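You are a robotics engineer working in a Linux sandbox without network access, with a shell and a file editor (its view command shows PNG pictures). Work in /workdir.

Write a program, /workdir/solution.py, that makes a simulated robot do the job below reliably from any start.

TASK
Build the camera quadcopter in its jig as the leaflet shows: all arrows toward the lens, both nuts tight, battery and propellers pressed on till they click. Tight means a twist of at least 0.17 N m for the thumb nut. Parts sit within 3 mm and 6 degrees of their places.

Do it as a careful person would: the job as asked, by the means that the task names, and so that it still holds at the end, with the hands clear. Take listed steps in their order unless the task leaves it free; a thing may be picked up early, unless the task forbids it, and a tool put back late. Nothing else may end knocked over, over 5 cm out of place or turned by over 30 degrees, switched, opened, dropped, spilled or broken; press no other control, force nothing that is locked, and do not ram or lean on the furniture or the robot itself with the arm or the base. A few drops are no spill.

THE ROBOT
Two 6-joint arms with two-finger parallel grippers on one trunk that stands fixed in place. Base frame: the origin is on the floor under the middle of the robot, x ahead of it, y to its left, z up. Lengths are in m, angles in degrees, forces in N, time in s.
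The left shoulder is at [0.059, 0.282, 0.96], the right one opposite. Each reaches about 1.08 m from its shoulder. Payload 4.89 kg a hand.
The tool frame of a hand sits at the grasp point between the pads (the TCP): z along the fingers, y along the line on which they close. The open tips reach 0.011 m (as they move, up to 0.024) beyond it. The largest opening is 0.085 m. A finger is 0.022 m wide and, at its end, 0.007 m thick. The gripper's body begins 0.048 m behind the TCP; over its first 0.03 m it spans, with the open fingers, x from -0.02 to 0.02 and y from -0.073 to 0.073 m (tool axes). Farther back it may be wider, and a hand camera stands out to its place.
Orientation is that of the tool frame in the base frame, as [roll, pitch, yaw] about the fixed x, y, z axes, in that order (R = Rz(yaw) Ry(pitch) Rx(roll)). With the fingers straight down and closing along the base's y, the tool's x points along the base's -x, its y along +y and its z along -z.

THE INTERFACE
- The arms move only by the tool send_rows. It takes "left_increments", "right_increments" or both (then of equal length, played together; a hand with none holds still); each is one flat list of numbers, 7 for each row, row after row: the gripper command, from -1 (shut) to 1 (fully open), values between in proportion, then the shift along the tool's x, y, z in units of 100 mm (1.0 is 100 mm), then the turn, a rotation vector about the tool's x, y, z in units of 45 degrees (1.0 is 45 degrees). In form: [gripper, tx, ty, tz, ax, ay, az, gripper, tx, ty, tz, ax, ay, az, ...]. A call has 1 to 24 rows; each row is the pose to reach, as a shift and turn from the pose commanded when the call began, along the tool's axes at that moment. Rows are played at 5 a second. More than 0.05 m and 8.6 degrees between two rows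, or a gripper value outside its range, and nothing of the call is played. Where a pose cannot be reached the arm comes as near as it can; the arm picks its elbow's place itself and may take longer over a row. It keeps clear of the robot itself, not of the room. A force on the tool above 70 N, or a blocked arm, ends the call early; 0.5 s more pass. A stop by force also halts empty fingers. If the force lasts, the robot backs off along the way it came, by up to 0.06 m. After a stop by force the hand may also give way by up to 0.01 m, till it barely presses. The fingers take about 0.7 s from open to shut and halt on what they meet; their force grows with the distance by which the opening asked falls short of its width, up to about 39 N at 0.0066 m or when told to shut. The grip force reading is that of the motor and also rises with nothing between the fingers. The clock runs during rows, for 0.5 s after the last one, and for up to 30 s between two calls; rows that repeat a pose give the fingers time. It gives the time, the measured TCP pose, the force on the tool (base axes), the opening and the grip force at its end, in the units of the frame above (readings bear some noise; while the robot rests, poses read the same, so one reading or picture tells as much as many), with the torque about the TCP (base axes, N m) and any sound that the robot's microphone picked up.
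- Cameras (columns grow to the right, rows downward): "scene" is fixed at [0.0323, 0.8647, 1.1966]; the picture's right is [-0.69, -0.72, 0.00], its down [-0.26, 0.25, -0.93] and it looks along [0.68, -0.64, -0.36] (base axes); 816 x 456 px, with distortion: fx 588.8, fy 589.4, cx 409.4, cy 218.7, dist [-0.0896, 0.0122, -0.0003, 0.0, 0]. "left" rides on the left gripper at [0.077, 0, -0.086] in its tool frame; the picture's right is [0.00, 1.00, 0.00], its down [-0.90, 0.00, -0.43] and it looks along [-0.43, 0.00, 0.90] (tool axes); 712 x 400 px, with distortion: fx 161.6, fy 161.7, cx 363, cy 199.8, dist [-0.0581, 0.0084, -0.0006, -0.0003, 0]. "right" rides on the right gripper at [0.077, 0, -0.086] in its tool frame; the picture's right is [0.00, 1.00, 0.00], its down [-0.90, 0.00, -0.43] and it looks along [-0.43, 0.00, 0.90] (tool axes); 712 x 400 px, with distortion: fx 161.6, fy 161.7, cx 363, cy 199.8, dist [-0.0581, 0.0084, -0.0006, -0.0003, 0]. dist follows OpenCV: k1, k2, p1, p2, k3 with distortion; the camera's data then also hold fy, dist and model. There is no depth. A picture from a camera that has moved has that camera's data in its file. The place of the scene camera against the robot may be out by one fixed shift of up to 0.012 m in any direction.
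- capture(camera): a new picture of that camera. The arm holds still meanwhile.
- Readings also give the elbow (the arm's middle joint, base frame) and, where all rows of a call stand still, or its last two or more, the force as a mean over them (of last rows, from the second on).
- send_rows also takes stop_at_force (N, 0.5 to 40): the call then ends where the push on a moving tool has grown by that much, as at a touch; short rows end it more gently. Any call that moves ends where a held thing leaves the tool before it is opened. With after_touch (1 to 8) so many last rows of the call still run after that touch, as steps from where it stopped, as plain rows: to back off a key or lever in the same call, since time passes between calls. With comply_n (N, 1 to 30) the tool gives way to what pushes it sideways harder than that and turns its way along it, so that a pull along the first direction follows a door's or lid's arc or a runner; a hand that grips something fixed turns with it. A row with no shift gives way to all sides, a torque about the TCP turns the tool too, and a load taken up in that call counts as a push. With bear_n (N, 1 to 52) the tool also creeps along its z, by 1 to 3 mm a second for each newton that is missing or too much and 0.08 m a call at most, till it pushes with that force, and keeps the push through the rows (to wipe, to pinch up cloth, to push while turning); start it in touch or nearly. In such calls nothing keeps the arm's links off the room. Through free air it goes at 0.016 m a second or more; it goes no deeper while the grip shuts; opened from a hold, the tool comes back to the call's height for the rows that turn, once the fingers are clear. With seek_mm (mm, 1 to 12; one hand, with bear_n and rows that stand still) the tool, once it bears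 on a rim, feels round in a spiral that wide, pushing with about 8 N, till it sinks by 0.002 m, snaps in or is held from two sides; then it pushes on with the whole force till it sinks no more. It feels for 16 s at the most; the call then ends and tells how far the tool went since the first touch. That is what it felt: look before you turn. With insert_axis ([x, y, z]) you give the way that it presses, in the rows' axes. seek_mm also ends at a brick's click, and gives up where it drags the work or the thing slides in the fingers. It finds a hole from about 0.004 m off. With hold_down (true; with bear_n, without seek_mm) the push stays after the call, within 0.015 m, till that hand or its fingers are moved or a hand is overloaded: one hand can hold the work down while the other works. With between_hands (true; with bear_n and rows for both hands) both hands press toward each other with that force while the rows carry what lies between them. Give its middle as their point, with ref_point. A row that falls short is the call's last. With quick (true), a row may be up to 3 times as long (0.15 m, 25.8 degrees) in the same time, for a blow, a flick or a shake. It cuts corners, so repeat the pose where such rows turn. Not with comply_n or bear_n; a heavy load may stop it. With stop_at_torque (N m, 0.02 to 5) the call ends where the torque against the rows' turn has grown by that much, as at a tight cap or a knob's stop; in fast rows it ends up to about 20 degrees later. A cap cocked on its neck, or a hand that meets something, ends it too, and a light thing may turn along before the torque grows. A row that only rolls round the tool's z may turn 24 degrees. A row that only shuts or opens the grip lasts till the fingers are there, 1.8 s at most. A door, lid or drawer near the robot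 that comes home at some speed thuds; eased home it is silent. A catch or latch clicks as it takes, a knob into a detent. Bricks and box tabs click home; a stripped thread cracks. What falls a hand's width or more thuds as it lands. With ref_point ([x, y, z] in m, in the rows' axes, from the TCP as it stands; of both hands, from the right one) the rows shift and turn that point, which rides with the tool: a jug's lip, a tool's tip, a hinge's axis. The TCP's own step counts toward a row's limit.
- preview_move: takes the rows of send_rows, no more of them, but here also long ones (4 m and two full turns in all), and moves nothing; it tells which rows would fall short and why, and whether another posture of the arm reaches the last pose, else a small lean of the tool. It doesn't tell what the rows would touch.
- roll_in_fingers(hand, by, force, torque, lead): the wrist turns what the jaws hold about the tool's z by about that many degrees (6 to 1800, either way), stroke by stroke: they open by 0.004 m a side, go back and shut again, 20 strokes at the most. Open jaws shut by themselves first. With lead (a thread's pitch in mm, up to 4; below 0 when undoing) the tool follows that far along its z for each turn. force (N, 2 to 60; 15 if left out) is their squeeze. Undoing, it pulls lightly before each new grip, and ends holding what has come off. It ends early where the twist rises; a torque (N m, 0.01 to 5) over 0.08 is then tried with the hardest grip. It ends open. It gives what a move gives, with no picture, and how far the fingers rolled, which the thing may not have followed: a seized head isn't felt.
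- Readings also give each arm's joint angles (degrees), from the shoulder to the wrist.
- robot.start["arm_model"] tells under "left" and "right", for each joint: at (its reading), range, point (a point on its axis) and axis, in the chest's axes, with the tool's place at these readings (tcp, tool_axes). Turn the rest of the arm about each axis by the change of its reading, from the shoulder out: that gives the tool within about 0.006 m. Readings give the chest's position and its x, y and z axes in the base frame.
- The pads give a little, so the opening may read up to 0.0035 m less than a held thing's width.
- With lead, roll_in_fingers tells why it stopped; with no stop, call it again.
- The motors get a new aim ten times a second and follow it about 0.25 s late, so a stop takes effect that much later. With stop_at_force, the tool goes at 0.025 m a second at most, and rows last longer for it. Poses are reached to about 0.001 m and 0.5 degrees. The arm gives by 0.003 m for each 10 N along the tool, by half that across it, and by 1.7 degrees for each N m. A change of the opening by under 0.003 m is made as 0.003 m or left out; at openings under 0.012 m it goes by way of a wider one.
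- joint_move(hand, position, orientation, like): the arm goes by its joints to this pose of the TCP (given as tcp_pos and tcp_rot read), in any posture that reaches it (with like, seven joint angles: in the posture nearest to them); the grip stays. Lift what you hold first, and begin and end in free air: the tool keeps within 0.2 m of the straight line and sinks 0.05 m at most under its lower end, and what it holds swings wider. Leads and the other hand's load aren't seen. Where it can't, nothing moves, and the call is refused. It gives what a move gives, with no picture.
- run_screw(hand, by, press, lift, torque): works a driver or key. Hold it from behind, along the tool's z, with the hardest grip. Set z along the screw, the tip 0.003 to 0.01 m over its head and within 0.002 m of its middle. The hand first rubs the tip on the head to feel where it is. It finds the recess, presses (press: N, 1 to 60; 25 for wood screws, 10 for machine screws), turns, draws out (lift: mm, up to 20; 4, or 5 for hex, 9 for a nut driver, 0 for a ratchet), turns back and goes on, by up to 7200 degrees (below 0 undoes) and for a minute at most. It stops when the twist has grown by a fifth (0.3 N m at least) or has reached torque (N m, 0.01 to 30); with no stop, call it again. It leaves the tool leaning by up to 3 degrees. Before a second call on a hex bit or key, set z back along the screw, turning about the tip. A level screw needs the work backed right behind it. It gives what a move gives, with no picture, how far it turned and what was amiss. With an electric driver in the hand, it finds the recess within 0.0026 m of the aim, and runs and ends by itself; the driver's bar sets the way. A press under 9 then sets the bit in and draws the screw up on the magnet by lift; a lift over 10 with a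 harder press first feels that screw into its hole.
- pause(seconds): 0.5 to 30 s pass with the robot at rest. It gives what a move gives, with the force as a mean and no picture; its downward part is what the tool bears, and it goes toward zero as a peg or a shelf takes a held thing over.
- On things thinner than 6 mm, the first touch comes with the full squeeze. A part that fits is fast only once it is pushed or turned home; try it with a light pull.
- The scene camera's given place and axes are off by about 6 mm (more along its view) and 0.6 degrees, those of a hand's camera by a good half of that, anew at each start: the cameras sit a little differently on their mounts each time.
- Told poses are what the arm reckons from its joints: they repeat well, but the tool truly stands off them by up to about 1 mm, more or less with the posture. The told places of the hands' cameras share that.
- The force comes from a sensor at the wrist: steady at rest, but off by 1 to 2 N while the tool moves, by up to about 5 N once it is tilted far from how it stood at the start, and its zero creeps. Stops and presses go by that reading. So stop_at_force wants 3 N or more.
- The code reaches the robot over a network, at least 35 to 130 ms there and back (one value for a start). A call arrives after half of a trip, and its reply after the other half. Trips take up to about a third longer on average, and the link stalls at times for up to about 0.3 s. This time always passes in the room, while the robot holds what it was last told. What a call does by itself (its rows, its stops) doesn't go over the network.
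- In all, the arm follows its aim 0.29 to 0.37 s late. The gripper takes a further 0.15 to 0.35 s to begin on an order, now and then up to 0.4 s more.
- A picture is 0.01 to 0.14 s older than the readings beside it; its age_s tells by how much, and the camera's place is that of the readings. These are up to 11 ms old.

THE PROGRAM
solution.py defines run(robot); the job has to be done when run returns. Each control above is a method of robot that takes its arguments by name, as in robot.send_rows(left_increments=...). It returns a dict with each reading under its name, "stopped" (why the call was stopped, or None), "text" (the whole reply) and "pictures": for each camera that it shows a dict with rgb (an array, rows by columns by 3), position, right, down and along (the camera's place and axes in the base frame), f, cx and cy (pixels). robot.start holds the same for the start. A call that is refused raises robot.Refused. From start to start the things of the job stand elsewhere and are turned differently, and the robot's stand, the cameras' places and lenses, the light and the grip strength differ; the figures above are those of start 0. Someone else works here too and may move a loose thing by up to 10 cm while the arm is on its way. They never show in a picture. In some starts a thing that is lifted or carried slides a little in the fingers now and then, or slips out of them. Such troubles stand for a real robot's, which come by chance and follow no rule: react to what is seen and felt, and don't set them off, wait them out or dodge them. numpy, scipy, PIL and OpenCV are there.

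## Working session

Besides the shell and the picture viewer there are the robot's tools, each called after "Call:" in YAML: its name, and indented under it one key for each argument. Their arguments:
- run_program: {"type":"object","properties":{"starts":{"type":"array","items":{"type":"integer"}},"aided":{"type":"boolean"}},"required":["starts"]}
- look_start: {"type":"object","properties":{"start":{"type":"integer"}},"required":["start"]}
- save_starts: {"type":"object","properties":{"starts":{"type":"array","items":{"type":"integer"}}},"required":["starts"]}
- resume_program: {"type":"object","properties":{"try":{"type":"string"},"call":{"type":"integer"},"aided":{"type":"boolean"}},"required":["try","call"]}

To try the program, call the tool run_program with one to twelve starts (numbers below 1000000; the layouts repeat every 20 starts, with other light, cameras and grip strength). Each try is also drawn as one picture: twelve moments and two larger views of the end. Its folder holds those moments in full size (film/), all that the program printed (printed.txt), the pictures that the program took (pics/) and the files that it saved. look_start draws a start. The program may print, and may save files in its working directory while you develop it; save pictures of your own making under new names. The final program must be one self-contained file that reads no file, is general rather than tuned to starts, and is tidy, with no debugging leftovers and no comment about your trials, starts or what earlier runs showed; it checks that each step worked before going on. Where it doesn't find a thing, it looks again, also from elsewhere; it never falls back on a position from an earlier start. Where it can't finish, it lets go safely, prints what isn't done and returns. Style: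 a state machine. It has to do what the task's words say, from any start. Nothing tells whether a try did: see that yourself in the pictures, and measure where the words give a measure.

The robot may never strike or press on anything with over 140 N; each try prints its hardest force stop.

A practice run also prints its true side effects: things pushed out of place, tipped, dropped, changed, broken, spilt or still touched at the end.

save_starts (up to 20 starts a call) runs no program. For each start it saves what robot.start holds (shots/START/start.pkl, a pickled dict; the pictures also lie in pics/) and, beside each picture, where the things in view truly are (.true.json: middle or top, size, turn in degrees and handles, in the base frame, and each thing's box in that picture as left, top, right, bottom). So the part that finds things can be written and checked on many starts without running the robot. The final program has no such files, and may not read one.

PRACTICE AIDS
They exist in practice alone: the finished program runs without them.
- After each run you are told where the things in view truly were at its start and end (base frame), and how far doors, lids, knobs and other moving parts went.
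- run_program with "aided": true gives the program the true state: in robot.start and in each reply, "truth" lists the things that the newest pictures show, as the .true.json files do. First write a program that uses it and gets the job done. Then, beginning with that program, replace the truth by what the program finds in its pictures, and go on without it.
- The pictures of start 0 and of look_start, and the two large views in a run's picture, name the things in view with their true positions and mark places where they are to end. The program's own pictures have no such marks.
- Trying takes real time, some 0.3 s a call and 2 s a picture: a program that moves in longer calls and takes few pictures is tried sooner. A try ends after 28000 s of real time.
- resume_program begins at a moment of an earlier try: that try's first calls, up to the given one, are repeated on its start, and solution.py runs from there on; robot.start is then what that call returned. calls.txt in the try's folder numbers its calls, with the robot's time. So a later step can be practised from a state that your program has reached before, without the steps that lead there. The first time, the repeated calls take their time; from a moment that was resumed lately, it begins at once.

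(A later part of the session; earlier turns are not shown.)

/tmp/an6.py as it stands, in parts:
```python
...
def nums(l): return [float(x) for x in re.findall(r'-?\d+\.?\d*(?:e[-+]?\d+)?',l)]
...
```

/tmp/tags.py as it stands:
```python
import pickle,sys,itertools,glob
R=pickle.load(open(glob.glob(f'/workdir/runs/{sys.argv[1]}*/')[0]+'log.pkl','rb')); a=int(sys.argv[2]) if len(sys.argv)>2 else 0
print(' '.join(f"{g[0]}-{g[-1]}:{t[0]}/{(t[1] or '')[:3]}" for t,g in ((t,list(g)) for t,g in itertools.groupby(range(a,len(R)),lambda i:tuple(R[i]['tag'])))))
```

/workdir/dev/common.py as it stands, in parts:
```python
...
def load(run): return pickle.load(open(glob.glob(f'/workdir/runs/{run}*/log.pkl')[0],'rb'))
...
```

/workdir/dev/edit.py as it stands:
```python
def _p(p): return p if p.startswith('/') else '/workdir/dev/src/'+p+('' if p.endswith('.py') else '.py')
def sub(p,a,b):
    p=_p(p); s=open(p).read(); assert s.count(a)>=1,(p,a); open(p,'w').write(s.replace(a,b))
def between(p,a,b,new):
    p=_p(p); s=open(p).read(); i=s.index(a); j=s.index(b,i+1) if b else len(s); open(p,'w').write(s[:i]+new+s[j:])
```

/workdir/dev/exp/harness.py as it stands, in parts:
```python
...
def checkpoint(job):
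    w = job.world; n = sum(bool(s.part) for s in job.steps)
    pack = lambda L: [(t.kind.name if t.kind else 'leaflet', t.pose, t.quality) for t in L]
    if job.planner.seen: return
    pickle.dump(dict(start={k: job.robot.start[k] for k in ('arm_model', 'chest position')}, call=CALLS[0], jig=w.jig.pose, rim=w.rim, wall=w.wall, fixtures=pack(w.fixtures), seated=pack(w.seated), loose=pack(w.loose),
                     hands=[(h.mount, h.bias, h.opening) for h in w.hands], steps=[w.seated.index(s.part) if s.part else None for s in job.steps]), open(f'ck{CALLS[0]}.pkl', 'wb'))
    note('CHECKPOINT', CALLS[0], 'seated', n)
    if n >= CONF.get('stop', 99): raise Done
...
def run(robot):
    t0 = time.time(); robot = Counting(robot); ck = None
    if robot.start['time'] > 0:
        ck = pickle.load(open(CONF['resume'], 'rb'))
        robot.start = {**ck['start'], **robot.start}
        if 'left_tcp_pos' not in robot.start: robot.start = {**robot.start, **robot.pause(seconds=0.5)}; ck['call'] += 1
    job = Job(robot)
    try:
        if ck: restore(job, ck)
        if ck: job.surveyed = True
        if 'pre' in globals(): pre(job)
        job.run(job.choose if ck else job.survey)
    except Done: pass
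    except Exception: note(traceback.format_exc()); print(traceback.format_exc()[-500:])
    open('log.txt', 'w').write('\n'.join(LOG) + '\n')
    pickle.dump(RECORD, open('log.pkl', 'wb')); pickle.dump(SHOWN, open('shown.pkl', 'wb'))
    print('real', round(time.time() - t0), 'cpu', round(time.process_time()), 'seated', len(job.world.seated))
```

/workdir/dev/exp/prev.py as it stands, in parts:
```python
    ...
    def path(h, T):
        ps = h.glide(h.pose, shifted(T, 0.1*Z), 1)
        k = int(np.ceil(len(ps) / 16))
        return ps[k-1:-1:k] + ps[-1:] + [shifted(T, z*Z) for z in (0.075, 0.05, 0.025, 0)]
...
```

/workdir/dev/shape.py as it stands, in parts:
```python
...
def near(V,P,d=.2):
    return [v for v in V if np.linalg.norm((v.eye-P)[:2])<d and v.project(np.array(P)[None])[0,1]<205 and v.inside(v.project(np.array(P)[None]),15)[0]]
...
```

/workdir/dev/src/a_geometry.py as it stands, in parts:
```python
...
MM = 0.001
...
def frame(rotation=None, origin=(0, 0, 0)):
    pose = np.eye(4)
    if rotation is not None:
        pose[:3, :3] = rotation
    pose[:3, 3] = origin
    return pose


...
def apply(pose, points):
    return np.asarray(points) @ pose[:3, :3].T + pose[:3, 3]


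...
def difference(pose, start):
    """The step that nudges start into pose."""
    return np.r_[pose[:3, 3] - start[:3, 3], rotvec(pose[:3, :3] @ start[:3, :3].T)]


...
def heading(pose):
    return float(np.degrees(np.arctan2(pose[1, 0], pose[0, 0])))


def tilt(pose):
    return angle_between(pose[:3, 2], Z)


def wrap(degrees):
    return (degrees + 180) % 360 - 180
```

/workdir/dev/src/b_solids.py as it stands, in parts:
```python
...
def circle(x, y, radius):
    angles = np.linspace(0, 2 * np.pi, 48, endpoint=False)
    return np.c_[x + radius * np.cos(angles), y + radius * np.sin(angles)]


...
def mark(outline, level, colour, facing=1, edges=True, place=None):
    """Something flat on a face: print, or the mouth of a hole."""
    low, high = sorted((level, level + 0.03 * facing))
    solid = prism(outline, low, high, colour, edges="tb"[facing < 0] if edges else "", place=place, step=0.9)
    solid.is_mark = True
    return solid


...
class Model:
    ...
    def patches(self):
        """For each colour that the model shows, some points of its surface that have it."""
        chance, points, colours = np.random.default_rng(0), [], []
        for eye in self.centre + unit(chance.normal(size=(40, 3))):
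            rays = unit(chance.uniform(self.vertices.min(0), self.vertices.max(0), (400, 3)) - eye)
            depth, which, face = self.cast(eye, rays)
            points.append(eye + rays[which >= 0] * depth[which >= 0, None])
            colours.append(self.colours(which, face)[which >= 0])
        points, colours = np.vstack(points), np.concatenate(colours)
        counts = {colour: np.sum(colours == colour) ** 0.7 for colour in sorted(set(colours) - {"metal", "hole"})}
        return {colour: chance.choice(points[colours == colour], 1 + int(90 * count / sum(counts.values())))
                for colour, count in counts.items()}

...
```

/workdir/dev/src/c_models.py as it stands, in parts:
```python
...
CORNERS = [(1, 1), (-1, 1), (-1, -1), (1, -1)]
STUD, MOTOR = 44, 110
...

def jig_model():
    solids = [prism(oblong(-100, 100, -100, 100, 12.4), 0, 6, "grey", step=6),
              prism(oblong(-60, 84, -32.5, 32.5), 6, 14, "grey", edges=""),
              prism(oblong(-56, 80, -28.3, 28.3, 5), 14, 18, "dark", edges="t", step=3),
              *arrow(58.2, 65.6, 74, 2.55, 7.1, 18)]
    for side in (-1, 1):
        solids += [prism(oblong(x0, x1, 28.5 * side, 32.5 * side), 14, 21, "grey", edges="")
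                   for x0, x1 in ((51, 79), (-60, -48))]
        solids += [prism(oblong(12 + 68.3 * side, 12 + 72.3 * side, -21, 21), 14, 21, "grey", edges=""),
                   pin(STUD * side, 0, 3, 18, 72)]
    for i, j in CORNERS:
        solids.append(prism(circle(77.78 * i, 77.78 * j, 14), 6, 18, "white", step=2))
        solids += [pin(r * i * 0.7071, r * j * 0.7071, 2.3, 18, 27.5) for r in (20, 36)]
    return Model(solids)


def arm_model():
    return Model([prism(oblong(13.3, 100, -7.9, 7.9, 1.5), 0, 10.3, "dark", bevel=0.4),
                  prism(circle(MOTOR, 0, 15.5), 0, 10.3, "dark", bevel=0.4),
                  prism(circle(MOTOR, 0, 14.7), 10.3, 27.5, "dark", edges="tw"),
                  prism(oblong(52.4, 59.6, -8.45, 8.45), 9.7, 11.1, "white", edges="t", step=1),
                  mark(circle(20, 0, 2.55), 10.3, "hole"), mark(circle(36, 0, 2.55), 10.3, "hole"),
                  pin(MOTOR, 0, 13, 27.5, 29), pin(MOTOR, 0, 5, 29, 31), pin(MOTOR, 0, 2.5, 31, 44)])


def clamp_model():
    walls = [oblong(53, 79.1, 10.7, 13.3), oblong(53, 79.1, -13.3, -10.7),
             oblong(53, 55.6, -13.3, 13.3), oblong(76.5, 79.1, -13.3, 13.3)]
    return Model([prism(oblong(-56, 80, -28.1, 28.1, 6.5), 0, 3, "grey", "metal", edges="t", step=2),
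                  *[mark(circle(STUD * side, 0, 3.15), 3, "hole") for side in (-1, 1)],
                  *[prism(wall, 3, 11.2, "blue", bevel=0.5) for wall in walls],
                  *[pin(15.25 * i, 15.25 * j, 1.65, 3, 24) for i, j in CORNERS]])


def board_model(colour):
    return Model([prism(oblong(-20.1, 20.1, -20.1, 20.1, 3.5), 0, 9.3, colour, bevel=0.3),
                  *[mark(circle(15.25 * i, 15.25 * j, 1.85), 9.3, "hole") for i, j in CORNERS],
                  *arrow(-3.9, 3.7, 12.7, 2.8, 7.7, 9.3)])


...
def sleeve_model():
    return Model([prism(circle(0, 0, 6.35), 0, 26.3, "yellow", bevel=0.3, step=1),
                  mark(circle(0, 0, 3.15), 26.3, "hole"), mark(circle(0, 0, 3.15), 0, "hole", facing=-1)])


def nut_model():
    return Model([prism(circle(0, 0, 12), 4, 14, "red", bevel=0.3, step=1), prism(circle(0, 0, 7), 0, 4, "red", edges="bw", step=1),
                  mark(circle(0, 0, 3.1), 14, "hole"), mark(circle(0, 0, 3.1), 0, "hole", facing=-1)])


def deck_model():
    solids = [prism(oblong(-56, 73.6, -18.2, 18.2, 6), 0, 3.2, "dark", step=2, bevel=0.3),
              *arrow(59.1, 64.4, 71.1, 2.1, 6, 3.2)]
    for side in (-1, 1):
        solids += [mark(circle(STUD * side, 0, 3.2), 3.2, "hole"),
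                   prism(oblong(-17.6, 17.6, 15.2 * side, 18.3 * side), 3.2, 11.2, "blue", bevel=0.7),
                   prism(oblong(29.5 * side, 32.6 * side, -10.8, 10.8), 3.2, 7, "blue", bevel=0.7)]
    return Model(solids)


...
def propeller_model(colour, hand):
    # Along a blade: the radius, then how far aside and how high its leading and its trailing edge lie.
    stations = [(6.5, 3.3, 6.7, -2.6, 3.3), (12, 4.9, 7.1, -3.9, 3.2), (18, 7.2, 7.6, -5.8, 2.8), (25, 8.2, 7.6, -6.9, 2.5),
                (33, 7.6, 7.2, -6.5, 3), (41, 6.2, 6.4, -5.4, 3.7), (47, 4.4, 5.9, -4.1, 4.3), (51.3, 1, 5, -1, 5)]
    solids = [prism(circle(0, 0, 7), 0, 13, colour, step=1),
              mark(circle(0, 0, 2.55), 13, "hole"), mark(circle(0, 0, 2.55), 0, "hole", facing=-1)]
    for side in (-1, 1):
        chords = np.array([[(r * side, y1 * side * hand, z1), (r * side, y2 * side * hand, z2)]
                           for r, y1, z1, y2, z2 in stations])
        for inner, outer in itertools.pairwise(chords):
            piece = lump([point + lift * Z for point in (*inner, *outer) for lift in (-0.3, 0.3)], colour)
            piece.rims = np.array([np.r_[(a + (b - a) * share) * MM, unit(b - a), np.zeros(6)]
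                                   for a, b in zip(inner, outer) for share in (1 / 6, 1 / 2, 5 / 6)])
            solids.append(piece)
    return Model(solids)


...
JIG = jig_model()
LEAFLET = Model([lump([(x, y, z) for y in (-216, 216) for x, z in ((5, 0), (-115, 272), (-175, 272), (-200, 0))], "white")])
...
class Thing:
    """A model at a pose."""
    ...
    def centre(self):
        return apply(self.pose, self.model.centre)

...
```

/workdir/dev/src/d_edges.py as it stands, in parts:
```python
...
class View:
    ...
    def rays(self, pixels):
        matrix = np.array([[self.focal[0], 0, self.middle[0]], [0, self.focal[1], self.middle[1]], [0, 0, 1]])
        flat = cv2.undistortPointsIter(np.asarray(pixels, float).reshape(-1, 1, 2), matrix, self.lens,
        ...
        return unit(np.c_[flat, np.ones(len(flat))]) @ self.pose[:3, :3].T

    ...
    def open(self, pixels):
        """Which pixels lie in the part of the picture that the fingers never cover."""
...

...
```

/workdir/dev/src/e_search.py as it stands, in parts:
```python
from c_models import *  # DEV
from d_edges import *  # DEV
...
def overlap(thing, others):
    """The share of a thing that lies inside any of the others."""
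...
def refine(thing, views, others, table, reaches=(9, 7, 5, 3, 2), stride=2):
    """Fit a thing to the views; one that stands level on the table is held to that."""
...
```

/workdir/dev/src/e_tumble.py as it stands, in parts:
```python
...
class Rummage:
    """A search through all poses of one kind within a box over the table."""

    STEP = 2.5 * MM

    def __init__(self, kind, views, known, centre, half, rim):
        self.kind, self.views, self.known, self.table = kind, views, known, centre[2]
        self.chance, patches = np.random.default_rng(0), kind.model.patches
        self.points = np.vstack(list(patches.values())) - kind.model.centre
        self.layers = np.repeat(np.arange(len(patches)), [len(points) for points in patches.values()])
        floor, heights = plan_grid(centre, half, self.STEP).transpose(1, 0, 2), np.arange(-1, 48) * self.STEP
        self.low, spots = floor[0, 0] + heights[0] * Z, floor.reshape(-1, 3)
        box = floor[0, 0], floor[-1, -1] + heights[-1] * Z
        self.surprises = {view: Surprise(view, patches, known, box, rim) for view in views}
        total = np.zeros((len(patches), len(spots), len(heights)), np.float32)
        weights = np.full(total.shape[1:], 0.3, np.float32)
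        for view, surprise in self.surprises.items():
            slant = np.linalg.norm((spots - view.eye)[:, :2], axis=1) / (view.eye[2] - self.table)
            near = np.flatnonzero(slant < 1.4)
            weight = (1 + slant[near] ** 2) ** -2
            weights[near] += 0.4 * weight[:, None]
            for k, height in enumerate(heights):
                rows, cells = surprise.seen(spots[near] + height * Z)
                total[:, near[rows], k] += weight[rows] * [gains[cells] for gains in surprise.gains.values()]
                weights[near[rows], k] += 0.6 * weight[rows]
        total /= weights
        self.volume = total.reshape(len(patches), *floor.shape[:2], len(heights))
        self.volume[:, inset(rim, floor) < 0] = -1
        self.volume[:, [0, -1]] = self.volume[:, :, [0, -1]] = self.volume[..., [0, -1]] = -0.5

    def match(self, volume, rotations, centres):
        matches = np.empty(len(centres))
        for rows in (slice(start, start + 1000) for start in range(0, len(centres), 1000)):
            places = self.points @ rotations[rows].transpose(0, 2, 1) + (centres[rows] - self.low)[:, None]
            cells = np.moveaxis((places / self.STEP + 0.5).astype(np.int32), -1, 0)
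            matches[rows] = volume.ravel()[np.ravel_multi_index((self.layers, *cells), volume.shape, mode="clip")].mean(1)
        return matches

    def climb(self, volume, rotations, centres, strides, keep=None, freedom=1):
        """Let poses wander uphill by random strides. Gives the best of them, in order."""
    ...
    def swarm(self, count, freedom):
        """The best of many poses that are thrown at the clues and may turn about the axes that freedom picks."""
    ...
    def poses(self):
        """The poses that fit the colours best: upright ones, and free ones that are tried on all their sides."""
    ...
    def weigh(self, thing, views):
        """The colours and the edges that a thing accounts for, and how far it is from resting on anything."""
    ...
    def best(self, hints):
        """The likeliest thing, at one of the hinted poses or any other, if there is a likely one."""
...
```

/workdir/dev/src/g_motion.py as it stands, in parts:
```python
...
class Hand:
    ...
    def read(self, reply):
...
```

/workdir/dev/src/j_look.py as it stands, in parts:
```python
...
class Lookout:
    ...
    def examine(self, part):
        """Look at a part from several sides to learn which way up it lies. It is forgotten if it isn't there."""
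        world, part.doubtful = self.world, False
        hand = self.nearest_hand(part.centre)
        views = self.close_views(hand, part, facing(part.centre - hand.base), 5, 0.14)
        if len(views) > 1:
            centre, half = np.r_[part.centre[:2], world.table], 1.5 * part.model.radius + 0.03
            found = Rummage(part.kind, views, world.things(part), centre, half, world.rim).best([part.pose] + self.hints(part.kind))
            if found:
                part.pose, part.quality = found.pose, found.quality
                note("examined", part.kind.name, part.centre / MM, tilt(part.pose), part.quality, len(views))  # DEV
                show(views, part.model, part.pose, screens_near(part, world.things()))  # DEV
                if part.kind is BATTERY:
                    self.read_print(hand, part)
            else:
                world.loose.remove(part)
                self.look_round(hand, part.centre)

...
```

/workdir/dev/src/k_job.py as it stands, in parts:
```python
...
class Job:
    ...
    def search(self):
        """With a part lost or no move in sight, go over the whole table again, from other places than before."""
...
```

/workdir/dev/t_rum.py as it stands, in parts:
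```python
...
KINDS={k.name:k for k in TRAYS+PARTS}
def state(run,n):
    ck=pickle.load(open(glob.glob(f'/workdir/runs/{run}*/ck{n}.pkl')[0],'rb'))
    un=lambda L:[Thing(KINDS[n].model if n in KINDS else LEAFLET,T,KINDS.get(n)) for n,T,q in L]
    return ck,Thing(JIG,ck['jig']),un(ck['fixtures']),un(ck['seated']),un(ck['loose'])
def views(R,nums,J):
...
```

```bash
cd /workdir; export OMP_NUM_THREADS=1; cat > /tmp/e2.py <<'E'
import sys; sys.path[:0]=['/workdir/dev']
from edit import *
sub('c_models','''def jig_model():''','''def bore(x, y, radius, top):
    """The two mouths of a hole that goes right through."""
    return [mark(circle(x, y, radius), top, "hole"), mark(circle(x, y, radius), 0, "hole", facing=-1)]


def jig_model():''')
sub('c_models','mark(circle(20, 0, 2.55), 10.3, "hole"), mark(circle(36, 0, 2.55), 10.3, "hole"),','*bore(20, 0, 2.55, 10.3), *bore(36, 0, 2.55, 10.3),')
sub('c_models','''                  *[mark(circle(STUD * side, 0, 3.15), 3, "hole") for side in (-1, 1)],''','''                  *bore(-STUD, 0, 3.15, 3), *bore(STUD, 0, 3.15, 3),''')
sub('c_models','''*[mark(circle(15.25 * i, 15.25 * j, 1.85), 9.3, "hole") for i, j in CORNERS],''','''*[mouth for i, j in CORNERS for mouth in bore(15.25 * i, 15.25 * j, 1.85, 9.3)],''')
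sub('c_models',''' bevel=0.3, step=1),
                  mark(circle(0, 0, 3.15), 26.3, "hole"), mark(circle(0, 0, 3.15), 0, "hole", facing=-1)])''',''' bevel=0.3, step=1), *bore(0, 0, 3.15, 26.3)])''')
sub('c_models','''mark(circle(0, 0, 3.1), 14, "hole"), mark(circle(0, 0, 3.1), 0, "hole", facing=-1)])''','''*bore(0, 0, 3.1, 14)])''')
sub('c_models','''[mark(circle(STUD * side, 0, 3.2), 3.2, "hole"),''','''[*bore(STUD * side, 0, 3.2, 3.2),''')
sub('c_models',''' colour, step=1),
              mark(circle(0, 0, 2.55), 13, "hole"), mark(circle(0, 0, 2.55), 0, "hole", facing=-1)]''',''' colour, step=1), *bore(0, 0, 2.55, 13)]''')
E
python /tmp/e2.py
cat > dev/t_cases.py <<'E'
"""t_cases.py make RUN... : collect the recorded examine groups;  t_cases.py run k/n [kindprefix] : rummage them again and compare"""
from t_rum import *
import re
if sys.argv[1]=='make':
    os.makedirs('/tmp/cases',exist_ok=True)
    for d in sum([sorted(glob.glob(f'/workdir/runs/{p}*/')) for p in sys.argv[2:]],[]):
        run=d.split('/')[-2]
        if not os.path.exists(d+'log.pkl'): continue
        L=open(d+'log.txt').read().split('\n'); ev=[]; last=None; cur=None
        for l in L:
            if l.startswith('CHECKPOINT'):
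                last=int(l.split()[1])
                if cur: ev.append(cur+(last,)); cur=None
            if l.startswith('examined'): cur=(re.match(r'examined (\D+) \[',l)[1],np.array(re.search(r'\[(.*?)\]',l)[1].split(),float)*MM)
        if not ev: continue
        R=load(run); S=pickle.load(open(d+'shown.pkl','rb')); nums=[s[0] for s in S if s[1][0]=='examine']; pos=0
        counts=[int(l.split()[-1]) for l in L if l.startswith('examined')]
        for (name,c,ckn),n in zip(ev,counts):
            g=nums[pos:pos+n]; pos+=n; ck=pickle.load(open(d+f'ck{ckn}.pkl','rb'))
            j=min((j for j,t in enumerate(ck['loose']) if t[0]==name),key=lambda j:np.linalg.norm(apply(ck['loose'][j][1],KINDS[name].model.centre)-c),default=None)
            if j is None: continue
            true=ck['loose'].pop(j)
            pickle.dump((name,true[1],ck,[R[i] for i in g]),open(f'/tmp/cases/{name[:8].replace(" ","")}_{run[:3]}_{run[-3:]}_{g[0]}.pkl','wb'))
else:
    k,n=map(int,sys.argv[2].split('/')); files=sorted(f for f in glob.glob('/tmp/cases/*.pkl') if len(sys.argv)<4 or re.search(sys.argv[3],f))[k::n]
    for f in files:
        name,true,ck,R=pickle.load(open(f,'rb')); kind=KINDS[name]
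        un=lambda L:[Thing(KINDS[n].model if n in KINDS else LEAFLET,T,KINDS.get(n)) for n,T,q in L]
        known=[Thing(JIG,ck['jig'])]+un(ck['fixtures']+ck['seated']+ck['loose']); V=views(R,range(len(R)),ck['jig']); c=apply(true,kind.model.centre); t0=time.time()
        r=Rummage(kind,V,known,np.r_[c[:2],ck['jig'][2,3]],1.5*kind.model.radius+.03,ck['rim']); b=r.best([])
        def ang(t): return min(np.degrees(np.linalg.norm(difference(t.pose@w,true)[3:])) for w in kind.twins)
        ok=lambda t: ang(t)<25 and np.linalg.norm(t.centre-c)<.006
        good=max([m for m,_,t in r.tried if ok(t)],default=0); bad,other=max([(m,t) for m,_,t in r.tried if not ok(t)],key=lambda o:o[0],default=(0,None))
        print(os.path.basename(f)[:-4],'t%.0f'%tilt(true),'ok ' if b and ok(b) else 'BAD','%.2f/%.2f'%(good,bad),other and 't%.0f a%.0f'%(tilt(other.pose),ang(other)),'%.0fs'%(time.time()-t0),flush=True)
E
cd dev; time python t_cases.py make 044 045 041 039 038 037; ls /tmp/cases | cut -d_ -f1 | sort | uniq -c; (python t_cases.py run 0/2 'speed|flight|deck|clamp' & python t_cases.py run 1/2 'speed|flight|deck|clamp'; wait) | sort
```

```text
Traceback (most recent call last):
  File "/workdir/dev/t_cases.py", line 5, in <module>
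    os.makedirs('/tmp/cases',exist_ok=True)
    ^^
NameError: name 'os' is not defined. Did you forget to import 'os'?

real	0m0.383s
user	0m0.310s
sys	0m0.048s
ls: cannot access '/tmp/cases': No such file or directory
```

```bash
cd /workdir/dev; export OMP_NUM_THREADS=1; sed -i 's/^import re$/import re, os/' t_cases.py; time python t_cases.py make 044 045 041 039 038 037; ls /tmp/cases | cut -d_ -f1 | sort | uniq -c; (python t_cases.py run 0/2 'speed|flight|deck|clamp' & python t_cases.py run 1/2 'speed|flight|deck|clamp'; wait) | sort
```

```text
     14 battery
      8 clamppl
     16 flightc
     26 greenpr
     37 motorar
     30 orangep
     21 spacers
      3 speedco
     19 thumbnu
      7 topdeck
clamppl_037_202_79 t12 ok  2.77/1.83 t12 a180 5s
clamppl_039_215_98 t15 ok  2.72/1.85 t15 a180 5s
clamppl_039_220_95 t4 ok  2.75/1.75 t4 a180 6s
clamppl_041_226_78 t28 ok  2.75/1.78 t28 a180 5s
clamppl_044_210_161 t36 ok  2.64/1.56 t143 a179 5s
clamppl_044_211_100 t22 ok  2.76/1.90 t21 a180 5s
clamppl_045_214_154 t19 ok  2.77/1.57 t19 a180 6s
clamppl_045_215_176 t10 ok  2.76/1.70 t10 a0 6s
flightc_037_204_99 t0 ok  2.78/2.49 t0 a180 4s
flightc_041_224_109 t90 ok  2.65/2.25 t90 a180 3s
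flightc_041_224_119 t0 ok  2.78/2.34 t179 a179 3s
flightc_041_224_99 t155 BAD 0.00/2.52 t175 a99 4s
flightc_044_208_98 t2 ok  2.74/1.87 t3 a180 4s
flightc_044_209_125 t0 ok  2.78/2.47 t180 a180 4s
flightc_044_210_166 t0 BAD 0.00/2.61 t0 a179 3s
flightc_044_211_142 t21 ok  2.73/2.41 t20 a180 5s
flightc_045_213_98 t0 ok  2.70/2.37 t178 a180 4s
flightc_045_215_211 t92 ok  2.65/2.17 t177 a85 4s
flightc_045_215_223 t91 ok  2.68/2.25 t178 a87 4s
flightc_045_215_235 t93 BAD 0.00/2.54 t178 a85 4s
flightc_045_215_245 t0 ok  2.76/2.35 t179 a179 4s
flightc_045_215_96 t91 ok  2.67/2.27 t88 a180 4s
flightc_045_219_131 t0 ok  2.77/2.45 t180 a180 5s
flightc_045_220_156 t0 BAD 2.49/2.69 t179 a180 4s
speedco_037_201_96 t0 ok  2.78/2.46 t0 a180 3s
speedco_044_207_106 t0 ok  2.78/2.47 t0 a180 4s
speedco_044_207_96 t53 ok  2.64/2.39 t127 a180 4s
topdeck_039_219_125 t0 ok  2.77/2.01 t1 a180 5s
topdeck_039_220_166 t0 ok  2.77/2.04 t0 a180 5s
topdeck_045_213_174 t26 ok  2.77/0.00 None 6s
topdeck_045_213_184 t0 ok  2.78/1.87 t0 a180 5s
topdeck_045_215_299 t20 ok  2.75/1.83 t160 a180 5s
topdeck_045_215_318 t3 ok  2.43/1.63 t4 a180 7s
topdeck_045_219_170 t0 ok  2.72/1.96 t0 a180 6s
real	0m9.706s
user	0m0.699s
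sys	0m2.284s
```

```bash
cd /workdir/dev; export OMP_NUM_THREADS=1; cat > /tmp/mk.py <<'E'
import sys; sys.path[:0]=['/workdir/dev']
from t_rum import *
for run,n,f,groups in (('044_start206',219,'/tmp/true206.pkl',[range(78,82),range(74,78)]),('045_start217',224,'/tmp/true217.pkl',[range(64,68),range(68,73),range(73,77),range(101,106)])):
    R=load(run); ck=state(run,n)[0]
    for g in groups: pickle.dump(('motor arm',pickle.load(open(f,'rb')),ck,[R[i] for i in g]),open(f'/tmp/cases/motorar_{run[:3]}_{run[-3:]}_X{g[0]}.pkl','wb'))
E
python /tmp/mk.py; python /tmp/tags.py 044_start206 60 | cut -c1-200; (python t_cases.py run 0/2 motor & python t_cases.py run 1/2 motor; wait) | sort > /tmp/base_arm.txt; cat /tmp/base_arm.txt
```

```text
60-60:inspect/mot 61-61:take/mot 62-62:set_down/mot 63-67:examine/mot 68-69:inspect/mot 70-70:take/mot 71-72:aim/mot 73-74:verify/mot 75-76:inspect/mot 77-77:take/mot 78-81:recover/mot 82-101:search/m
motorar_037_199_65 t0 ok  2.78/1.68 t48 a49 4s
motorar_038_207_64 t12 ok  2.78/1.74 t49 a58 5s
motorar_038_211_65 t0 ok  2.78/1.16 t0 a0 4s
motorar_039_213_55 t0 ok  2.78/1.56 t0 a0 4s
motorar_039_220_60 t3 ok  2.78/1.38 t57 a58 5s
motorar_041_227_70 t0 ok  2.78/1.52 t0 a0 4s
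motorar_044_206_172 t48 BAD 0.00/0.00 None 1s
motorar_044_206_196 t0 ok  2.78/0.98 t92 a93 4s
motorar_044_206_53 t57 BAD 0.00/1.84 t53 a5 5s
motorar_044_206_63 t0 ok  2.77/0.00 None 4s
motorar_044_206_X74 t14 BAD 0.00/0.00 None 2s
motorar_044_206_X78 t14 BAD 0.00/0.00 None 3s
motorar_044_208_36 t0 ok  2.78/0.00 None 4s
motorar_044_209_67 t8 ok  2.77/1.37 t48 a46 5s
motorar_044_210_39 t5 ok  2.75/1.71 t71 a66 5s
motorar_044_210_62 t84 ok  2.69/1.03 t93 a180 5s
motorar_044_210_86 t0 ok  2.78/1.21 t0 a0 4s
motorar_044_210_98 t25 ok  2.62/0.00 None 5s
motorar_044_211_39 t1 ok  2.69/1.68 t40 a40 5s
motorar_044_211_58 t24 BAD 0.00/0.00 None 4s
motorar_044_212_62 t21 BAD 0.00/0.00 None 4s
motorar_044_212_81 t0 ok  2.78/1.48 t0 a0 4s
motorar_045_214_125 t24 BAD 0.00/0.00 None 5s
motorar_045_214_46 t68 BAD 0.00/0.00 None 4s
motorar_045_214_56 t93 ok  2.66/1.25 t46 a47 4s
motorar_045_214_80 t0 ok  2.78/1.29 t0 a0 5s
motorar_045_215_126 t44 BAD 0.00/0.00 None 5s
motorar_045_215_138 t131 BAD 0.00/0.00 None 5s
motorar_045_215_148 t0 ok  2.78/1.40 t0 a0 5s
motorar_045_215_91 t4 ok  2.76/0.00 None 5s
motorar_045_217_X101 t93 BAD 0.00/0.00 None 5s
motorar_045_217_X64 t93 BAD 0.00/2.16 t91 a80 3s
motorar_045_217_X68 t93 BAD 0.00/0.00 None 5s
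motorar_045_217_X73 t93 BAD 0.00/0.00 None 4s
motorar_045_218_113 t18 ok  2.73/0.00 None 5s
motorar_045_218_43 t0 ok  2.78/1.52 t0 a0 4s
motorar_045_218_86 t24 BAD 0.00/0.00 None 4s
motorar_045_219_47 t92 ok  2.65/1.32 t83 a176 4s
motorar_045_219_62 t0 ok  2.78/1.59 t43 a43 4s
motorar_045_220_104 t0 ok  2.78/1.62 t45 a45 4s
motorar_045_220_48 t25 BAD 0.00/0.00 None 4s
motorar_045_220_58 t0 ok  2.78/1.31 t85 a86 4s
motorar_045_220_77 t23 BAD 0.00/0.00 None 5s
```

```bash
cd /workdir/dev; export OMP_NUM_THREADS=1; rm /tmp/cases/*X74.pkl /tmp/cases/motorar_044_206_172.pkl; cat > /tmp/x1.py <<'E'
import sys; sys.path[:0]=['/workdir/dev']
from t_rum import *
import re,os
bad=[l.split()[0] for l in open('/tmp/base_arm.txt') if 'BAD' in l and os.path.exists('/tmp/cases/'+l.split()[0]+'.pkl')]
k,n=map(int,sys.argv[1].split('/'))
for nm in bad[k::n]:
    name,true,ck,R=pickle.load(open(f'/tmp/cases/{nm}.pkl','rb')); kind=KINDS[name]
    un=lambda L:[Thing(KINDS[n].model if n in KINDS else LEAFLET,T,KINDS.get(n)) for n,T,q in L]
    known=[Thing(JIG,ck['jig'])]+un(ck['fixtures']+ck['seated']+ck['loose']); V=views(R,range(len(R)),ck['jig']); c=apply(true,kind.model.centre)
    r=Rummage(kind,V,known,np.r_[c[:2]+.01,ck['jig'][2,3]],1.5*kind.model.radius+.03,ck['rim'])
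    t=refine(Thing(kind.model,true,kind),V,known,r.table,(3,2,1.5)); w=r.weigh(t,V)
    m=lambda p:r.match(r.volume,p[None,:3,:3],apply(p,kind.model.centre)[None])[0]
    P=r.poses(); d=[np.abs(apply(p,kind.model.vertices)-apply(true,kind.model.vertices)).max()/MM for p in P]; top=max(P,key=m)
    ro,ce=r.climb(r.volume,true[None,:3,:3].copy(),c[None].copy(),[2*MM]*100); cl=frame(ro[0],ce[0]-ro[0]@kind.model.centre)
    print(nm,'h%.0f slope %.2f q%.2f c%.0f m%.2f climbed %.2f d%.0f| top %.2f h%.0f slope %.2f| nearest %.0f'%((c[2]-r.table)/MM,true[2,0],t.quality,w[0]*1e6,m(true),m(cl),np.abs(apply(cl,kind.model.vertices)-apply(true,kind.model.vertices)).max()/MM,m(top),(apply(top,kind.model.centre)[2]-r.table)/MM,top[2,0],min(d)),flush=True)
E
(python /tmp/x1.py 0/2 & python /tmp/x1.py 1/2; wait) | sort
```

```text
motorar_044_206_53 h36 slope -0.15 q0.33 c502 m0.21 climbed 0.30 d7| top 0.35 h19 slope -0.11| nearest 26
motorar_044_206_X78 h41 slope 0.24 q0.49 c-17 m-0.11 climbed -0.04 d7| top 0.06 h19 slope -0.03| nearest 71
motorar_044_211_58 h50 slope -0.41 q0.43 c752 m0.32 climbed 0.35 d6| top 0.40 h18 slope 0.09| nearest 35
motorar_044_212_62 h40 slope -0.35 q0.41 c801 m0.34 climbed 0.38 d3| top 0.42 h8 slope 0.11| nearest 30
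motorar_045_214_125 h70 slope -0.39 q0.43 c254 m0.10 climbed 0.12 d6| top 0.24 h48 slope -0.95| nearest 30
motorar_045_214_46 h37 slope -0.20 q0.37 c1095 m0.43 climbed 0.49 d7| top 0.57 h13 slope 0.19| nearest 30
motorar_045_215_126 h29 slope 0.13 q0.40 c278 m0.16 climbed 0.24 d8| top 0.34 h33 slope 0.91| nearest 23
motorar_045_215_138 h17 slope 0.15 q0.39 c505 m0.11 climbed 0.23 d17| top 0.29 h32 slope 0.84| nearest 43
motorar_045_217_X101 h30 slope -0.20 q0.40 c755 m0.22 climbed 0.26 d6| top 0.33 h43 slope 0.84| nearest 46
motorar_045_217_X64 h30 slope -0.20 q0.42 c623 m0.22 climbed 0.25 d4| top 0.41 h59 slope -1.00| nearest 45
motorar_045_217_X68 h30 slope -0.20 q0.38 c717 m0.25 climbed 0.30 d4| top 0.35 h39 slope -0.99| nearest 46
motorar_045_217_X73 h30 slope -0.20 q0.42 c699 m0.22 climbed 0.28 d3| top 0.32 h40 slope -0.95| nearest 45
motorar_045_218_86 h50 slope -0.40 q0.39 c651 m0.31 climbed 0.32 d4| top 0.35 h38 slope 0.82| nearest 31
motorar_045_220_48 h43 slope -0.40 q0.48 c358 m0.15 climbed 0.16 d2| top 0.25 h34 slope -1.00| nearest 29
motorar_045_220_77 h49 slope -0.38 q0.45 c920 m0.39 climbed 0.41 d2| top 0.44 h24 slope -0.29| nearest 27
```

```bash
cd /workdir/dev; export OMP_NUM_THREADS=1; sed -n 1,66p src/b_solids.py; grep -n "patches" src/*.py
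```

```text
from a_geometry import *  # DEV


# ---------------------------------------------------------------- solids that models are made of

class Solid:
    """A convex piece of a model, with the edges that a picture can show of it."""

    def __init__(self, vertices, colour, side_colour=None, axis=Z, bevel=0.0):
        self.vertices, self.colour, self.axis, self.bevel = vertices, colour, axis, bevel
        self.side_colour = side_colour or colour
        planes = ConvexHull(vertices).equations
        self.planes = planes[np.unique(np.round(planes * [1e3, 1e3, 1e3, 1e6]), axis=0, return_index=True)[1]]
        self.face_kind = np.rint(self.planes[:, :3] @ axis).astype(int)
        self.low, self.high = vertices.min(0), vertices.max(0)
        self.centre = (self.low + self.high) / 2
        self.radius = np.linalg.norm(vertices - self.centre, axis=1).max()
        self.rims = np.zeros((0, 12))
        self.wall = None
        self.is_mark, self.is_pin = False, colour == "metal" and np.median(self.high - self.low) < 8 * MM

    def moved(self, pose):
        rotation = pose[:3, :3]
        solid = Solid(apply(pose, self.vertices), self.colour, self.side_colour, rotation @ self.axis, self.bevel)
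        solid.rims = (self.rims.reshape(-1, 3) @ rotation.T).reshape(-1, 12) + np.r_[pose[:3, 3], np.zeros(9)]
        solid.wall, solid.is_mark = self.wall and (*self.wall[:3], pose @ self.wall[3]), self.is_mark
        return solid

    def hit(self, eye, rays):
        """Distance along each unit ray to this solid (inf where it misses), and the face met."""
        slope = rays @ self.planes[:, :3].T
        height = self.planes[:, :3] @ eye + self.planes[:, 3]
        slope[np.abs(slope) < 1e-12] = 1e-12
        crossing = -height / slope
        entry = np.where(slope < 0, crossing, -np.inf)
        face = entry.argmax(1)
        near = entry[np.arange(len(rays)), face]
        far = np.where(slope > 0, crossing, np.inf).min(1)
        return np.where((near < far) & (near > 0), near, np.inf), self.face_kind[face]

    def gap(self, points):
        """A lower bound of each point's distance from this solid, below zero inside it."""
        return (points @ self.planes[:, :3].T + self.planes[:, 3]).max(1)

    def edges(self, eye):
        """Rows of point, tangent and the two faces' normals: the rims and the wall's outline."""
        if self.wall is None:
            return self.rims
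        outline, low, high, place = self.wall
        spot = apply(inverse(place), eye)[:2]
        ahead, spokes = outline.mean(0) - spot, outline - spot
        bearing = np.arctan2(ahead[0] * spokes[:, 1] - ahead[1] * spokes[:, 0], spokes @ ahead)
        if np.ptp(bearing) > np.pi * 0.9:
            return self.rims
        count = max(1, int((high - low) / (1.2 * MM)))
        levels = low + (np.arange(count) + 0.5) / count * (high - low)
        points = np.array([[*outline[i], z] for i in (bearing.argmin(), bearing.argmax()) for z in levels])
        rows = np.zeros((len(points), 12))
        rows[:, :3], rows[:, 3:6] = apply(place, points), self.axis
        return np.vstack([self.rims, rows])


def spaced(outline, step):
    """Evenly spaced points along a closed outline, with the direction at each."""
    sides = np.roll(outline, -1, 0) - outline
    ends = np.cumsum(np.linalg.norm(sides, axis=1))
src/b_solids.py:190:    def patches(self):
src/e_search.py:42:        patches = ndimage.label(ndimage.binary_opening(self.layer("table", 0) > 0.6, iterations=2))[0]
src/e_search.py:43:        return ConvexHull(self.grid[patches == 1 + np.bincount(patches.ravel())[1:].argmax()][:, :2])
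src/e_search.py:48:                   for colour, points in kind.model.patches.items() if colour not in ("hole", "metal"))
src/e_tumble.py:59:        self.chance, patches = np.random.default_rng(0), kind.model.patches
src/e_tumble.py:60:        self.points = np.vstack(list(patches.values())) - kind.model.centre
src/e_tumble.py:61:        self.layers = np.repeat(np.arange(len(patches)), [len(points) for points in patches.values()])
src/e_tumble.py:65:        self.surprises = {view: Surprise(view, patches, known, box, rim) for view in views}
src/e_tumble.py:66:        total = np.zeros((len(patches), len(spots), len(heights)), np.float32)
src/e_tumble.py:78:        self.volume = total.reshape(len(patches), *floor.shape[:2], len(heights))
```

```bash
cd /workdir/dev; export OMP_NUM_THREADS=1; cat > /tmp/e3.py <<'E'
import sys; sys.path[:0]=['/workdir/dev']
from edit import *
sub('b_solids','''some points of its surface that have it."""''','''some points of its surface that have it, each with its normal."""''')
sub('b_solids','''            points.append(eye + rays[which >= 0] * depth[which >= 0, None])
''','''            for i in np.flatnonzero(which >= 0):
                point, planes = eye + rays[i] * depth[i], self.solids[which[i]].planes
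                points.append(np.r_[point, planes[(planes @ np.r_[point, 1]).argmax(), :3]])
''')
sub('e_tumble','''        self.points = np.vstack(list(patches.values())) - kind.model.centre
''','''        self.points, self.normals = np.hsplit(np.vstack(list(patches.values())) - np.r_[kind.model.centre, 0, 0, 0], 2)
''')
sub('e_tumble','''            matches[rows] = volume.ravel()[np.ravel_multi_index((self.layers, *cells), volume.shape, mode="clip")].mean(1)
''','''            gains = volume.ravel()[np.ravel_multi_index((self.layers, *cells), volume.shape, mode="clip")]
            matches[rows] = (gains * (self.BASE + 4 * (1 - self.BASE) * (rotations[rows, 2] @ self.normals.T).clip(0))).mean(1)
''')
sub('e_tumble','''    STEP = 2.5 * MM
''','''    STEP = 2.5 * MM
    BASE, UNSEEN = 0.3, 0.3
''')
sub('e_tumble','''        weights = np.full(total.shape[1:], 0.3, np.float32)
''','''        weights, unseen = np.full(total.shape[1:], 0.3, np.float32), np.ones(total.shape[1:], bool)
''')
sub('e_tumble','''                weights[near[rows], k] += 0.6 * weight[rows]
        total /= weights
''','''                weights[near[rows], k] += 0.6 * weight[rows]
                unseen[near[rows], k] = False
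        total /= weights
        total[:, unseen] = -self.UNSEEN
''')
E
python /tmp/e3.py; cat > /tmp/x2.py <<'E'
import sys; sys.path[:0]=['/workdir/dev']
from t_rum import *
import re,os
bad=[l.split()[0] for l in open('/tmp/base_arm.txt') if 'BAD' in l and os.path.exists('/tmp/cases/'+l.split()[0]+'.pkl')]
for par in eval(sys.argv[1]):
  Rummage.BASE,Rummage.UNSEEN=par; out=[]
  for nm in bad:
    name,true,ck,R=pickle.load(open(f'/tmp/cases/{nm}.pkl','rb')); kind=KINDS[name]
    un=lambda L:[Thing(KINDS[n].model if n in KINDS else LEAFLET,T,KINDS.get(n)) for n,T,q in L]
    known=[Thing(JIG,ck['jig'])]+un(ck['fixtures']+ck['seated']+ck['loose']); V=views(R,range(len(R)),ck['jig']); c=apply(true,kind.model.centre)
    r=Rummage(kind,V,known,np.r_[c[:2]+.01,ck['jig'][2,3]],1.5*kind.model.radius+.03,ck['rim'])
    m=lambda p:r.match(r.volume,p[None,:3,:3],apply(p,kind.model.centre)[None])[0]
    P=r.poses(); d=[np.abs(apply(p,kind.model.vertices)-apply(true,kind.model.vertices)).max()/MM for p in P]; top=max(P,key=m)
    ro,ce=r.climb(r.volume,true[None,:3,:3].copy(),c[None].copy(),[2*MM]*100); cl=frame(ro[0],ce[0]-ro[0]@kind.model.centre)
    out.append('%.0f(%.0f/%.0f)'%(min(d),100*m(cl),100*m(top)))
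  print(par,' '.join(out),flush=True)
E
(python /tmp/x2.py '[(1,.5),(.2,0)]' & python /tmp/x2.py '[(.2,.5),(.5,1)]'; wait) | sort
```

```text
(0.2, 0) 22(45/59) 83(-4/14) 28(55/59) 22(46/62) 55(22/22) 18(70/84) 30(36/50) 48(24/41) 50(37/46) 48(34/46) 48(41/48) 45(37/44) 15(50/53) 20(29/33) 20(64/67)
(0.2, 0.5) 20(45/57) 83(-4/7) 25(55/55) 17(46/64) 26(22/22) 29(70/84) 35(17/42) 50(16/38) 44(37/44) 49(34/47) 44(41/46) 49(37/45) 11(50/49) 20(29/31) 15(64/68)
(0.5, 1) 15(38/46) 86(-5/3) 24(47/48) 12(44/54) 6(18/19) 24(60/69) 35(17/35) 41(9/32) 27(33/38) 51(30/42) 42(35/39) 65(32/38) 5(42/43) 24(23/28) 10(54/55)
(1, 0.5) 12(30/34) 91(-5/2) 25(35/40) 12(38/39) 23(12/19) 32(49/57) 23(13/33) 55(17/27) 58(26/33) 46(25/41) 60(30/35) 63(27/33) 26(32/35) 29(16/26) 18(41/43)
```

```bash
cd /workdir/dev; export OMP_NUM_THREADS=1; cat > /tmp/x3.py <<'E'
import sys; sys.path[:0]=['/workdir/dev']
from t_rum import *
import re,os
bad=[l.split()[0] for l in open('/tmp/base_arm.txt') if 'BAD' in l and os.path.exists('/tmp/cases/'+l.split()[0]+'.pkl')]
m0=Rummage.match; d0=Rummage.distinct
def match(self,volume,rot,cen): return m0(self,volume,rot,cen)-self.K*np.maximum(0,np.abs(rot[:,2,0])-.42)
Rummage.match=match
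Rummage.distinct=lambda s,r,c,n:d0(s,r,c,100)
for par in eval(sys.argv[1]):
  Rummage.BASE,Rummage.UNSEEN,Rummage.K=par; out=[]
  for nm in bad:
    name,true,ck,R=pickle.load(open(f'/tmp/cases/{nm}.pkl','rb')); kind=KINDS[name]
    un=lambda L:[Thing(KINDS[n].model if n in KINDS else LEAFLET,T,KINDS.get(n)) for n,T,q in L]
    known=[Thing(JIG,ck['jig'])]+un(ck['fixtures']+ck['seated']+ck['loose']); V=views(R,range(len(R)),ck['jig']); c=apply(true,kind.model.centre)
    r=Rummage(kind,V,known,np.r_[c[:2]+.01,ck['jig'][2,3]],1.5*kind.model.radius+.03,ck['rim'])
    m=lambda p:r.match(r.volume,p[None,:3,:3],apply(p,kind.model.centre)[None])[0]
    P=[frame(a,b-a@kind.model.centre) for a,b in zip(*r.swarm(12000,1))]; d=np.array([np.abs(apply(p,kind.model.vertices)-apply(true,kind.model.vertices)).max()/MM for p in P]); top=P[0]
    ro,ce=r.climb(r.volume,true[None,:3,:3].copy(),c[None].copy(),[2*MM]*100); cl=frame(ro[0],ce[0]-ro[0]@kind.model.centre)
    tt=Thing(kind.model,top,kind)
    print(par,nm[8:],'near %.0f@%d/%d true %.2f top %.2f h%.0f/%.0f sl%.2f t%.0f ov%.2f dxy %.0f dyaw %.0f'%(d.min(),d.argmin(),len(d),m(cl),m(top),(tt.centre[2]-r.table)/MM,(c[2]-r.table)/MM,top[2,0],tilt(top),overlap(tt,known),np.linalg.norm((tt.centre-c)[:2])/MM,wrap(heading(top)-heading(true))),flush=True)
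E
(python /tmp/x3.py '[(1,.5,2)]' & python /tmp/x3.py '[(.4,.7,2)]'; wait) | sort
```

```text
(0.4, 0.7, 2) 044_206_53 near 12@31/57 true 0.38 top 0.48 h33/36 sl0.22 t41 ov0.00 dxy 25 dyaw 176
(0.4, 0.7, 2) 044_206_X78 near 38@65/100 true -0.08 top 0.01 h39/41 sl0.13 t94 ov0.00 dxy 78 dyaw 93
(0.4, 0.7, 2) 044_211_58 near 6@24/68 true 0.53 top 0.49 h38/50 sl0.27 t29 ov0.04 dxy 12 dyaw 165
(0.4, 0.7, 2) 044_212_62 near 10@14/25 true 0.46 top 0.55 h34/40 sl0.28 t23 ov0.01 dxy 4 dyaw 177
(0.4, 0.7, 2) 045_214_125 near 18@13/100 true 0.18 top 0.12 h57/70 sl-0.37 t67 ov0.03 dxy 15 dyaw 1
(0.4, 0.7, 2) 045_214_46 near 13@20/54 true 0.55 top 0.72 h32/37 sl-0.24 t23 ov0.02 dxy 30 dyaw -4
(0.4, 0.7, 2) 045_215_126 near 33@84/100 true 0.12 top 0.31 h38/29 sl0.42 t42 ov0.02 dxy 26 dyaw 157
(0.4, 0.7, 2) 045_215_138 near 28@49/100 true 0.13 top 0.25 h38/17 sl-0.29 t84 ov0.03 dxy 10 dyaw -22
(0.4, 0.7, 2) 045_217_X101 near 5@16/79 true 0.34 top 0.33 h39/30 sl0.42 t36 ov0.02 dxy 24 dyaw 137
(0.4, 0.7, 2) 045_217_X64 near 4@19/78 true 0.32 top 0.28 h35/30 sl0.30 t34 ov0.02 dxy 30 dyaw -155
(0.4, 0.7, 2) 045_217_X68 near 10@15/76 true 0.38 top 0.33 h36/30 sl0.39 t37 ov0.03 dxy 25 dyaw 149
(0.4, 0.7, 2) 045_217_X73 near 7@14/71 true 0.34 top 0.28 h37/30 sl0.41 t37 ov0.02 dxy 26 dyaw 166
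(0.4, 0.7, 2) 045_218_86 near 4@16/71 true 0.47 top 0.43 h43/50 sl0.40 t32 ov0.00 dxy 11 dyaw 170
(0.4, 0.7, 2) 045_220_48 near 7@6/78 true 0.26 top 0.21 h30/43 sl0.41 t30 ov0.02 dxy 22 dyaw 177
(0.4, 0.7, 2) 045_220_77 near 5@9/41 true 0.57 top 0.56 h40/49 sl0.30 t33 ov0.02 dxy 7 dyaw 177
(1, 0.5, 2) 044_206_53 near 15@2/67 true 0.29 top 0.33 h32/36 sl0.39 t77 ov0.00 dxy 30 dyaw 174
(1, 0.5, 2) 044_206_X78 near 17@72/100 true -0.06 top -0.01 h81/41 sl0.36 t141 ov0.00 dxy 101 dyaw -30
(1, 0.5, 2) 044_211_58 near 6@41/75 true 0.38 top 0.34 h35/50 sl0.39 t77 ov0.00 dxy 17 dyaw 169
(1, 0.5, 2) 044_212_62 near 7@10/47 true 0.37 top 0.37 h27/40 sl0.27 t80 ov0.00 dxy 15 dyaw -178
(1, 0.5, 2) 045_214_125 near 6@7/100 true 0.12 top 0.14 h46/70 sl-0.26 t165 ov0.21 dxy 6 dyaw -1
(1, 0.5, 2) 045_214_46 near 7@27/79 true 0.47 top 0.56 h19/37 sl0.31 t109 ov0.00 dxy 37 dyaw -170
(1, 0.5, 2) 045_215_126 near 33@99/100 true 0.08 top 0.28 h40/29 sl-0.30 t70 ov0.03 dxy 24 dyaw -28
(1, 0.5, 2) 045_215_138 near 20@15/100 true 0.14 top 0.26 h39/17 sl-0.18 t77 ov0.03 dxy 9 dyaw -21
(1, 0.5, 2) 045_217_X101 near 5@26/100 true 0.24 top 0.22 h30/30 sl0.42 t85 ov0.00 dxy 36 dyaw 165
(1, 0.5, 2) 045_217_X64 near 6@35/97 true 0.27 top 0.20 h38/30 sl0.42 t55 ov0.00 dxy 30 dyaw -157
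(1, 0.5, 2) 045_217_X68 near 7@32/92 true 0.31 top 0.23 h28/30 sl0.41 t100 ov0.00 dxy 33 dyaw 171
(1, 0.5, 2) 045_217_X73 near 4@25/83 true 0.26 top 0.22 h27/30 sl0.41 t93 ov0.00 dxy 24 dyaw -157
(1, 0.5, 2) 045_218_86 near 7@40/82 true 0.33 top 0.32 h33/50 sl0.38 t95 ov0.00 dxy 16 dyaw -178
(1, 0.5, 2) 045_220_48 near 9@20/92 true 0.16 top 0.19 h22/43 sl-0.27 t119 ov0.00 dxy 9 dyaw 5
(1, 0.5, 2) 045_220_77 near 4@31/60 true 0.41 top 0.38 h26/49 sl0.30 t105 ov0.00 dxy 16 dyaw -173
```

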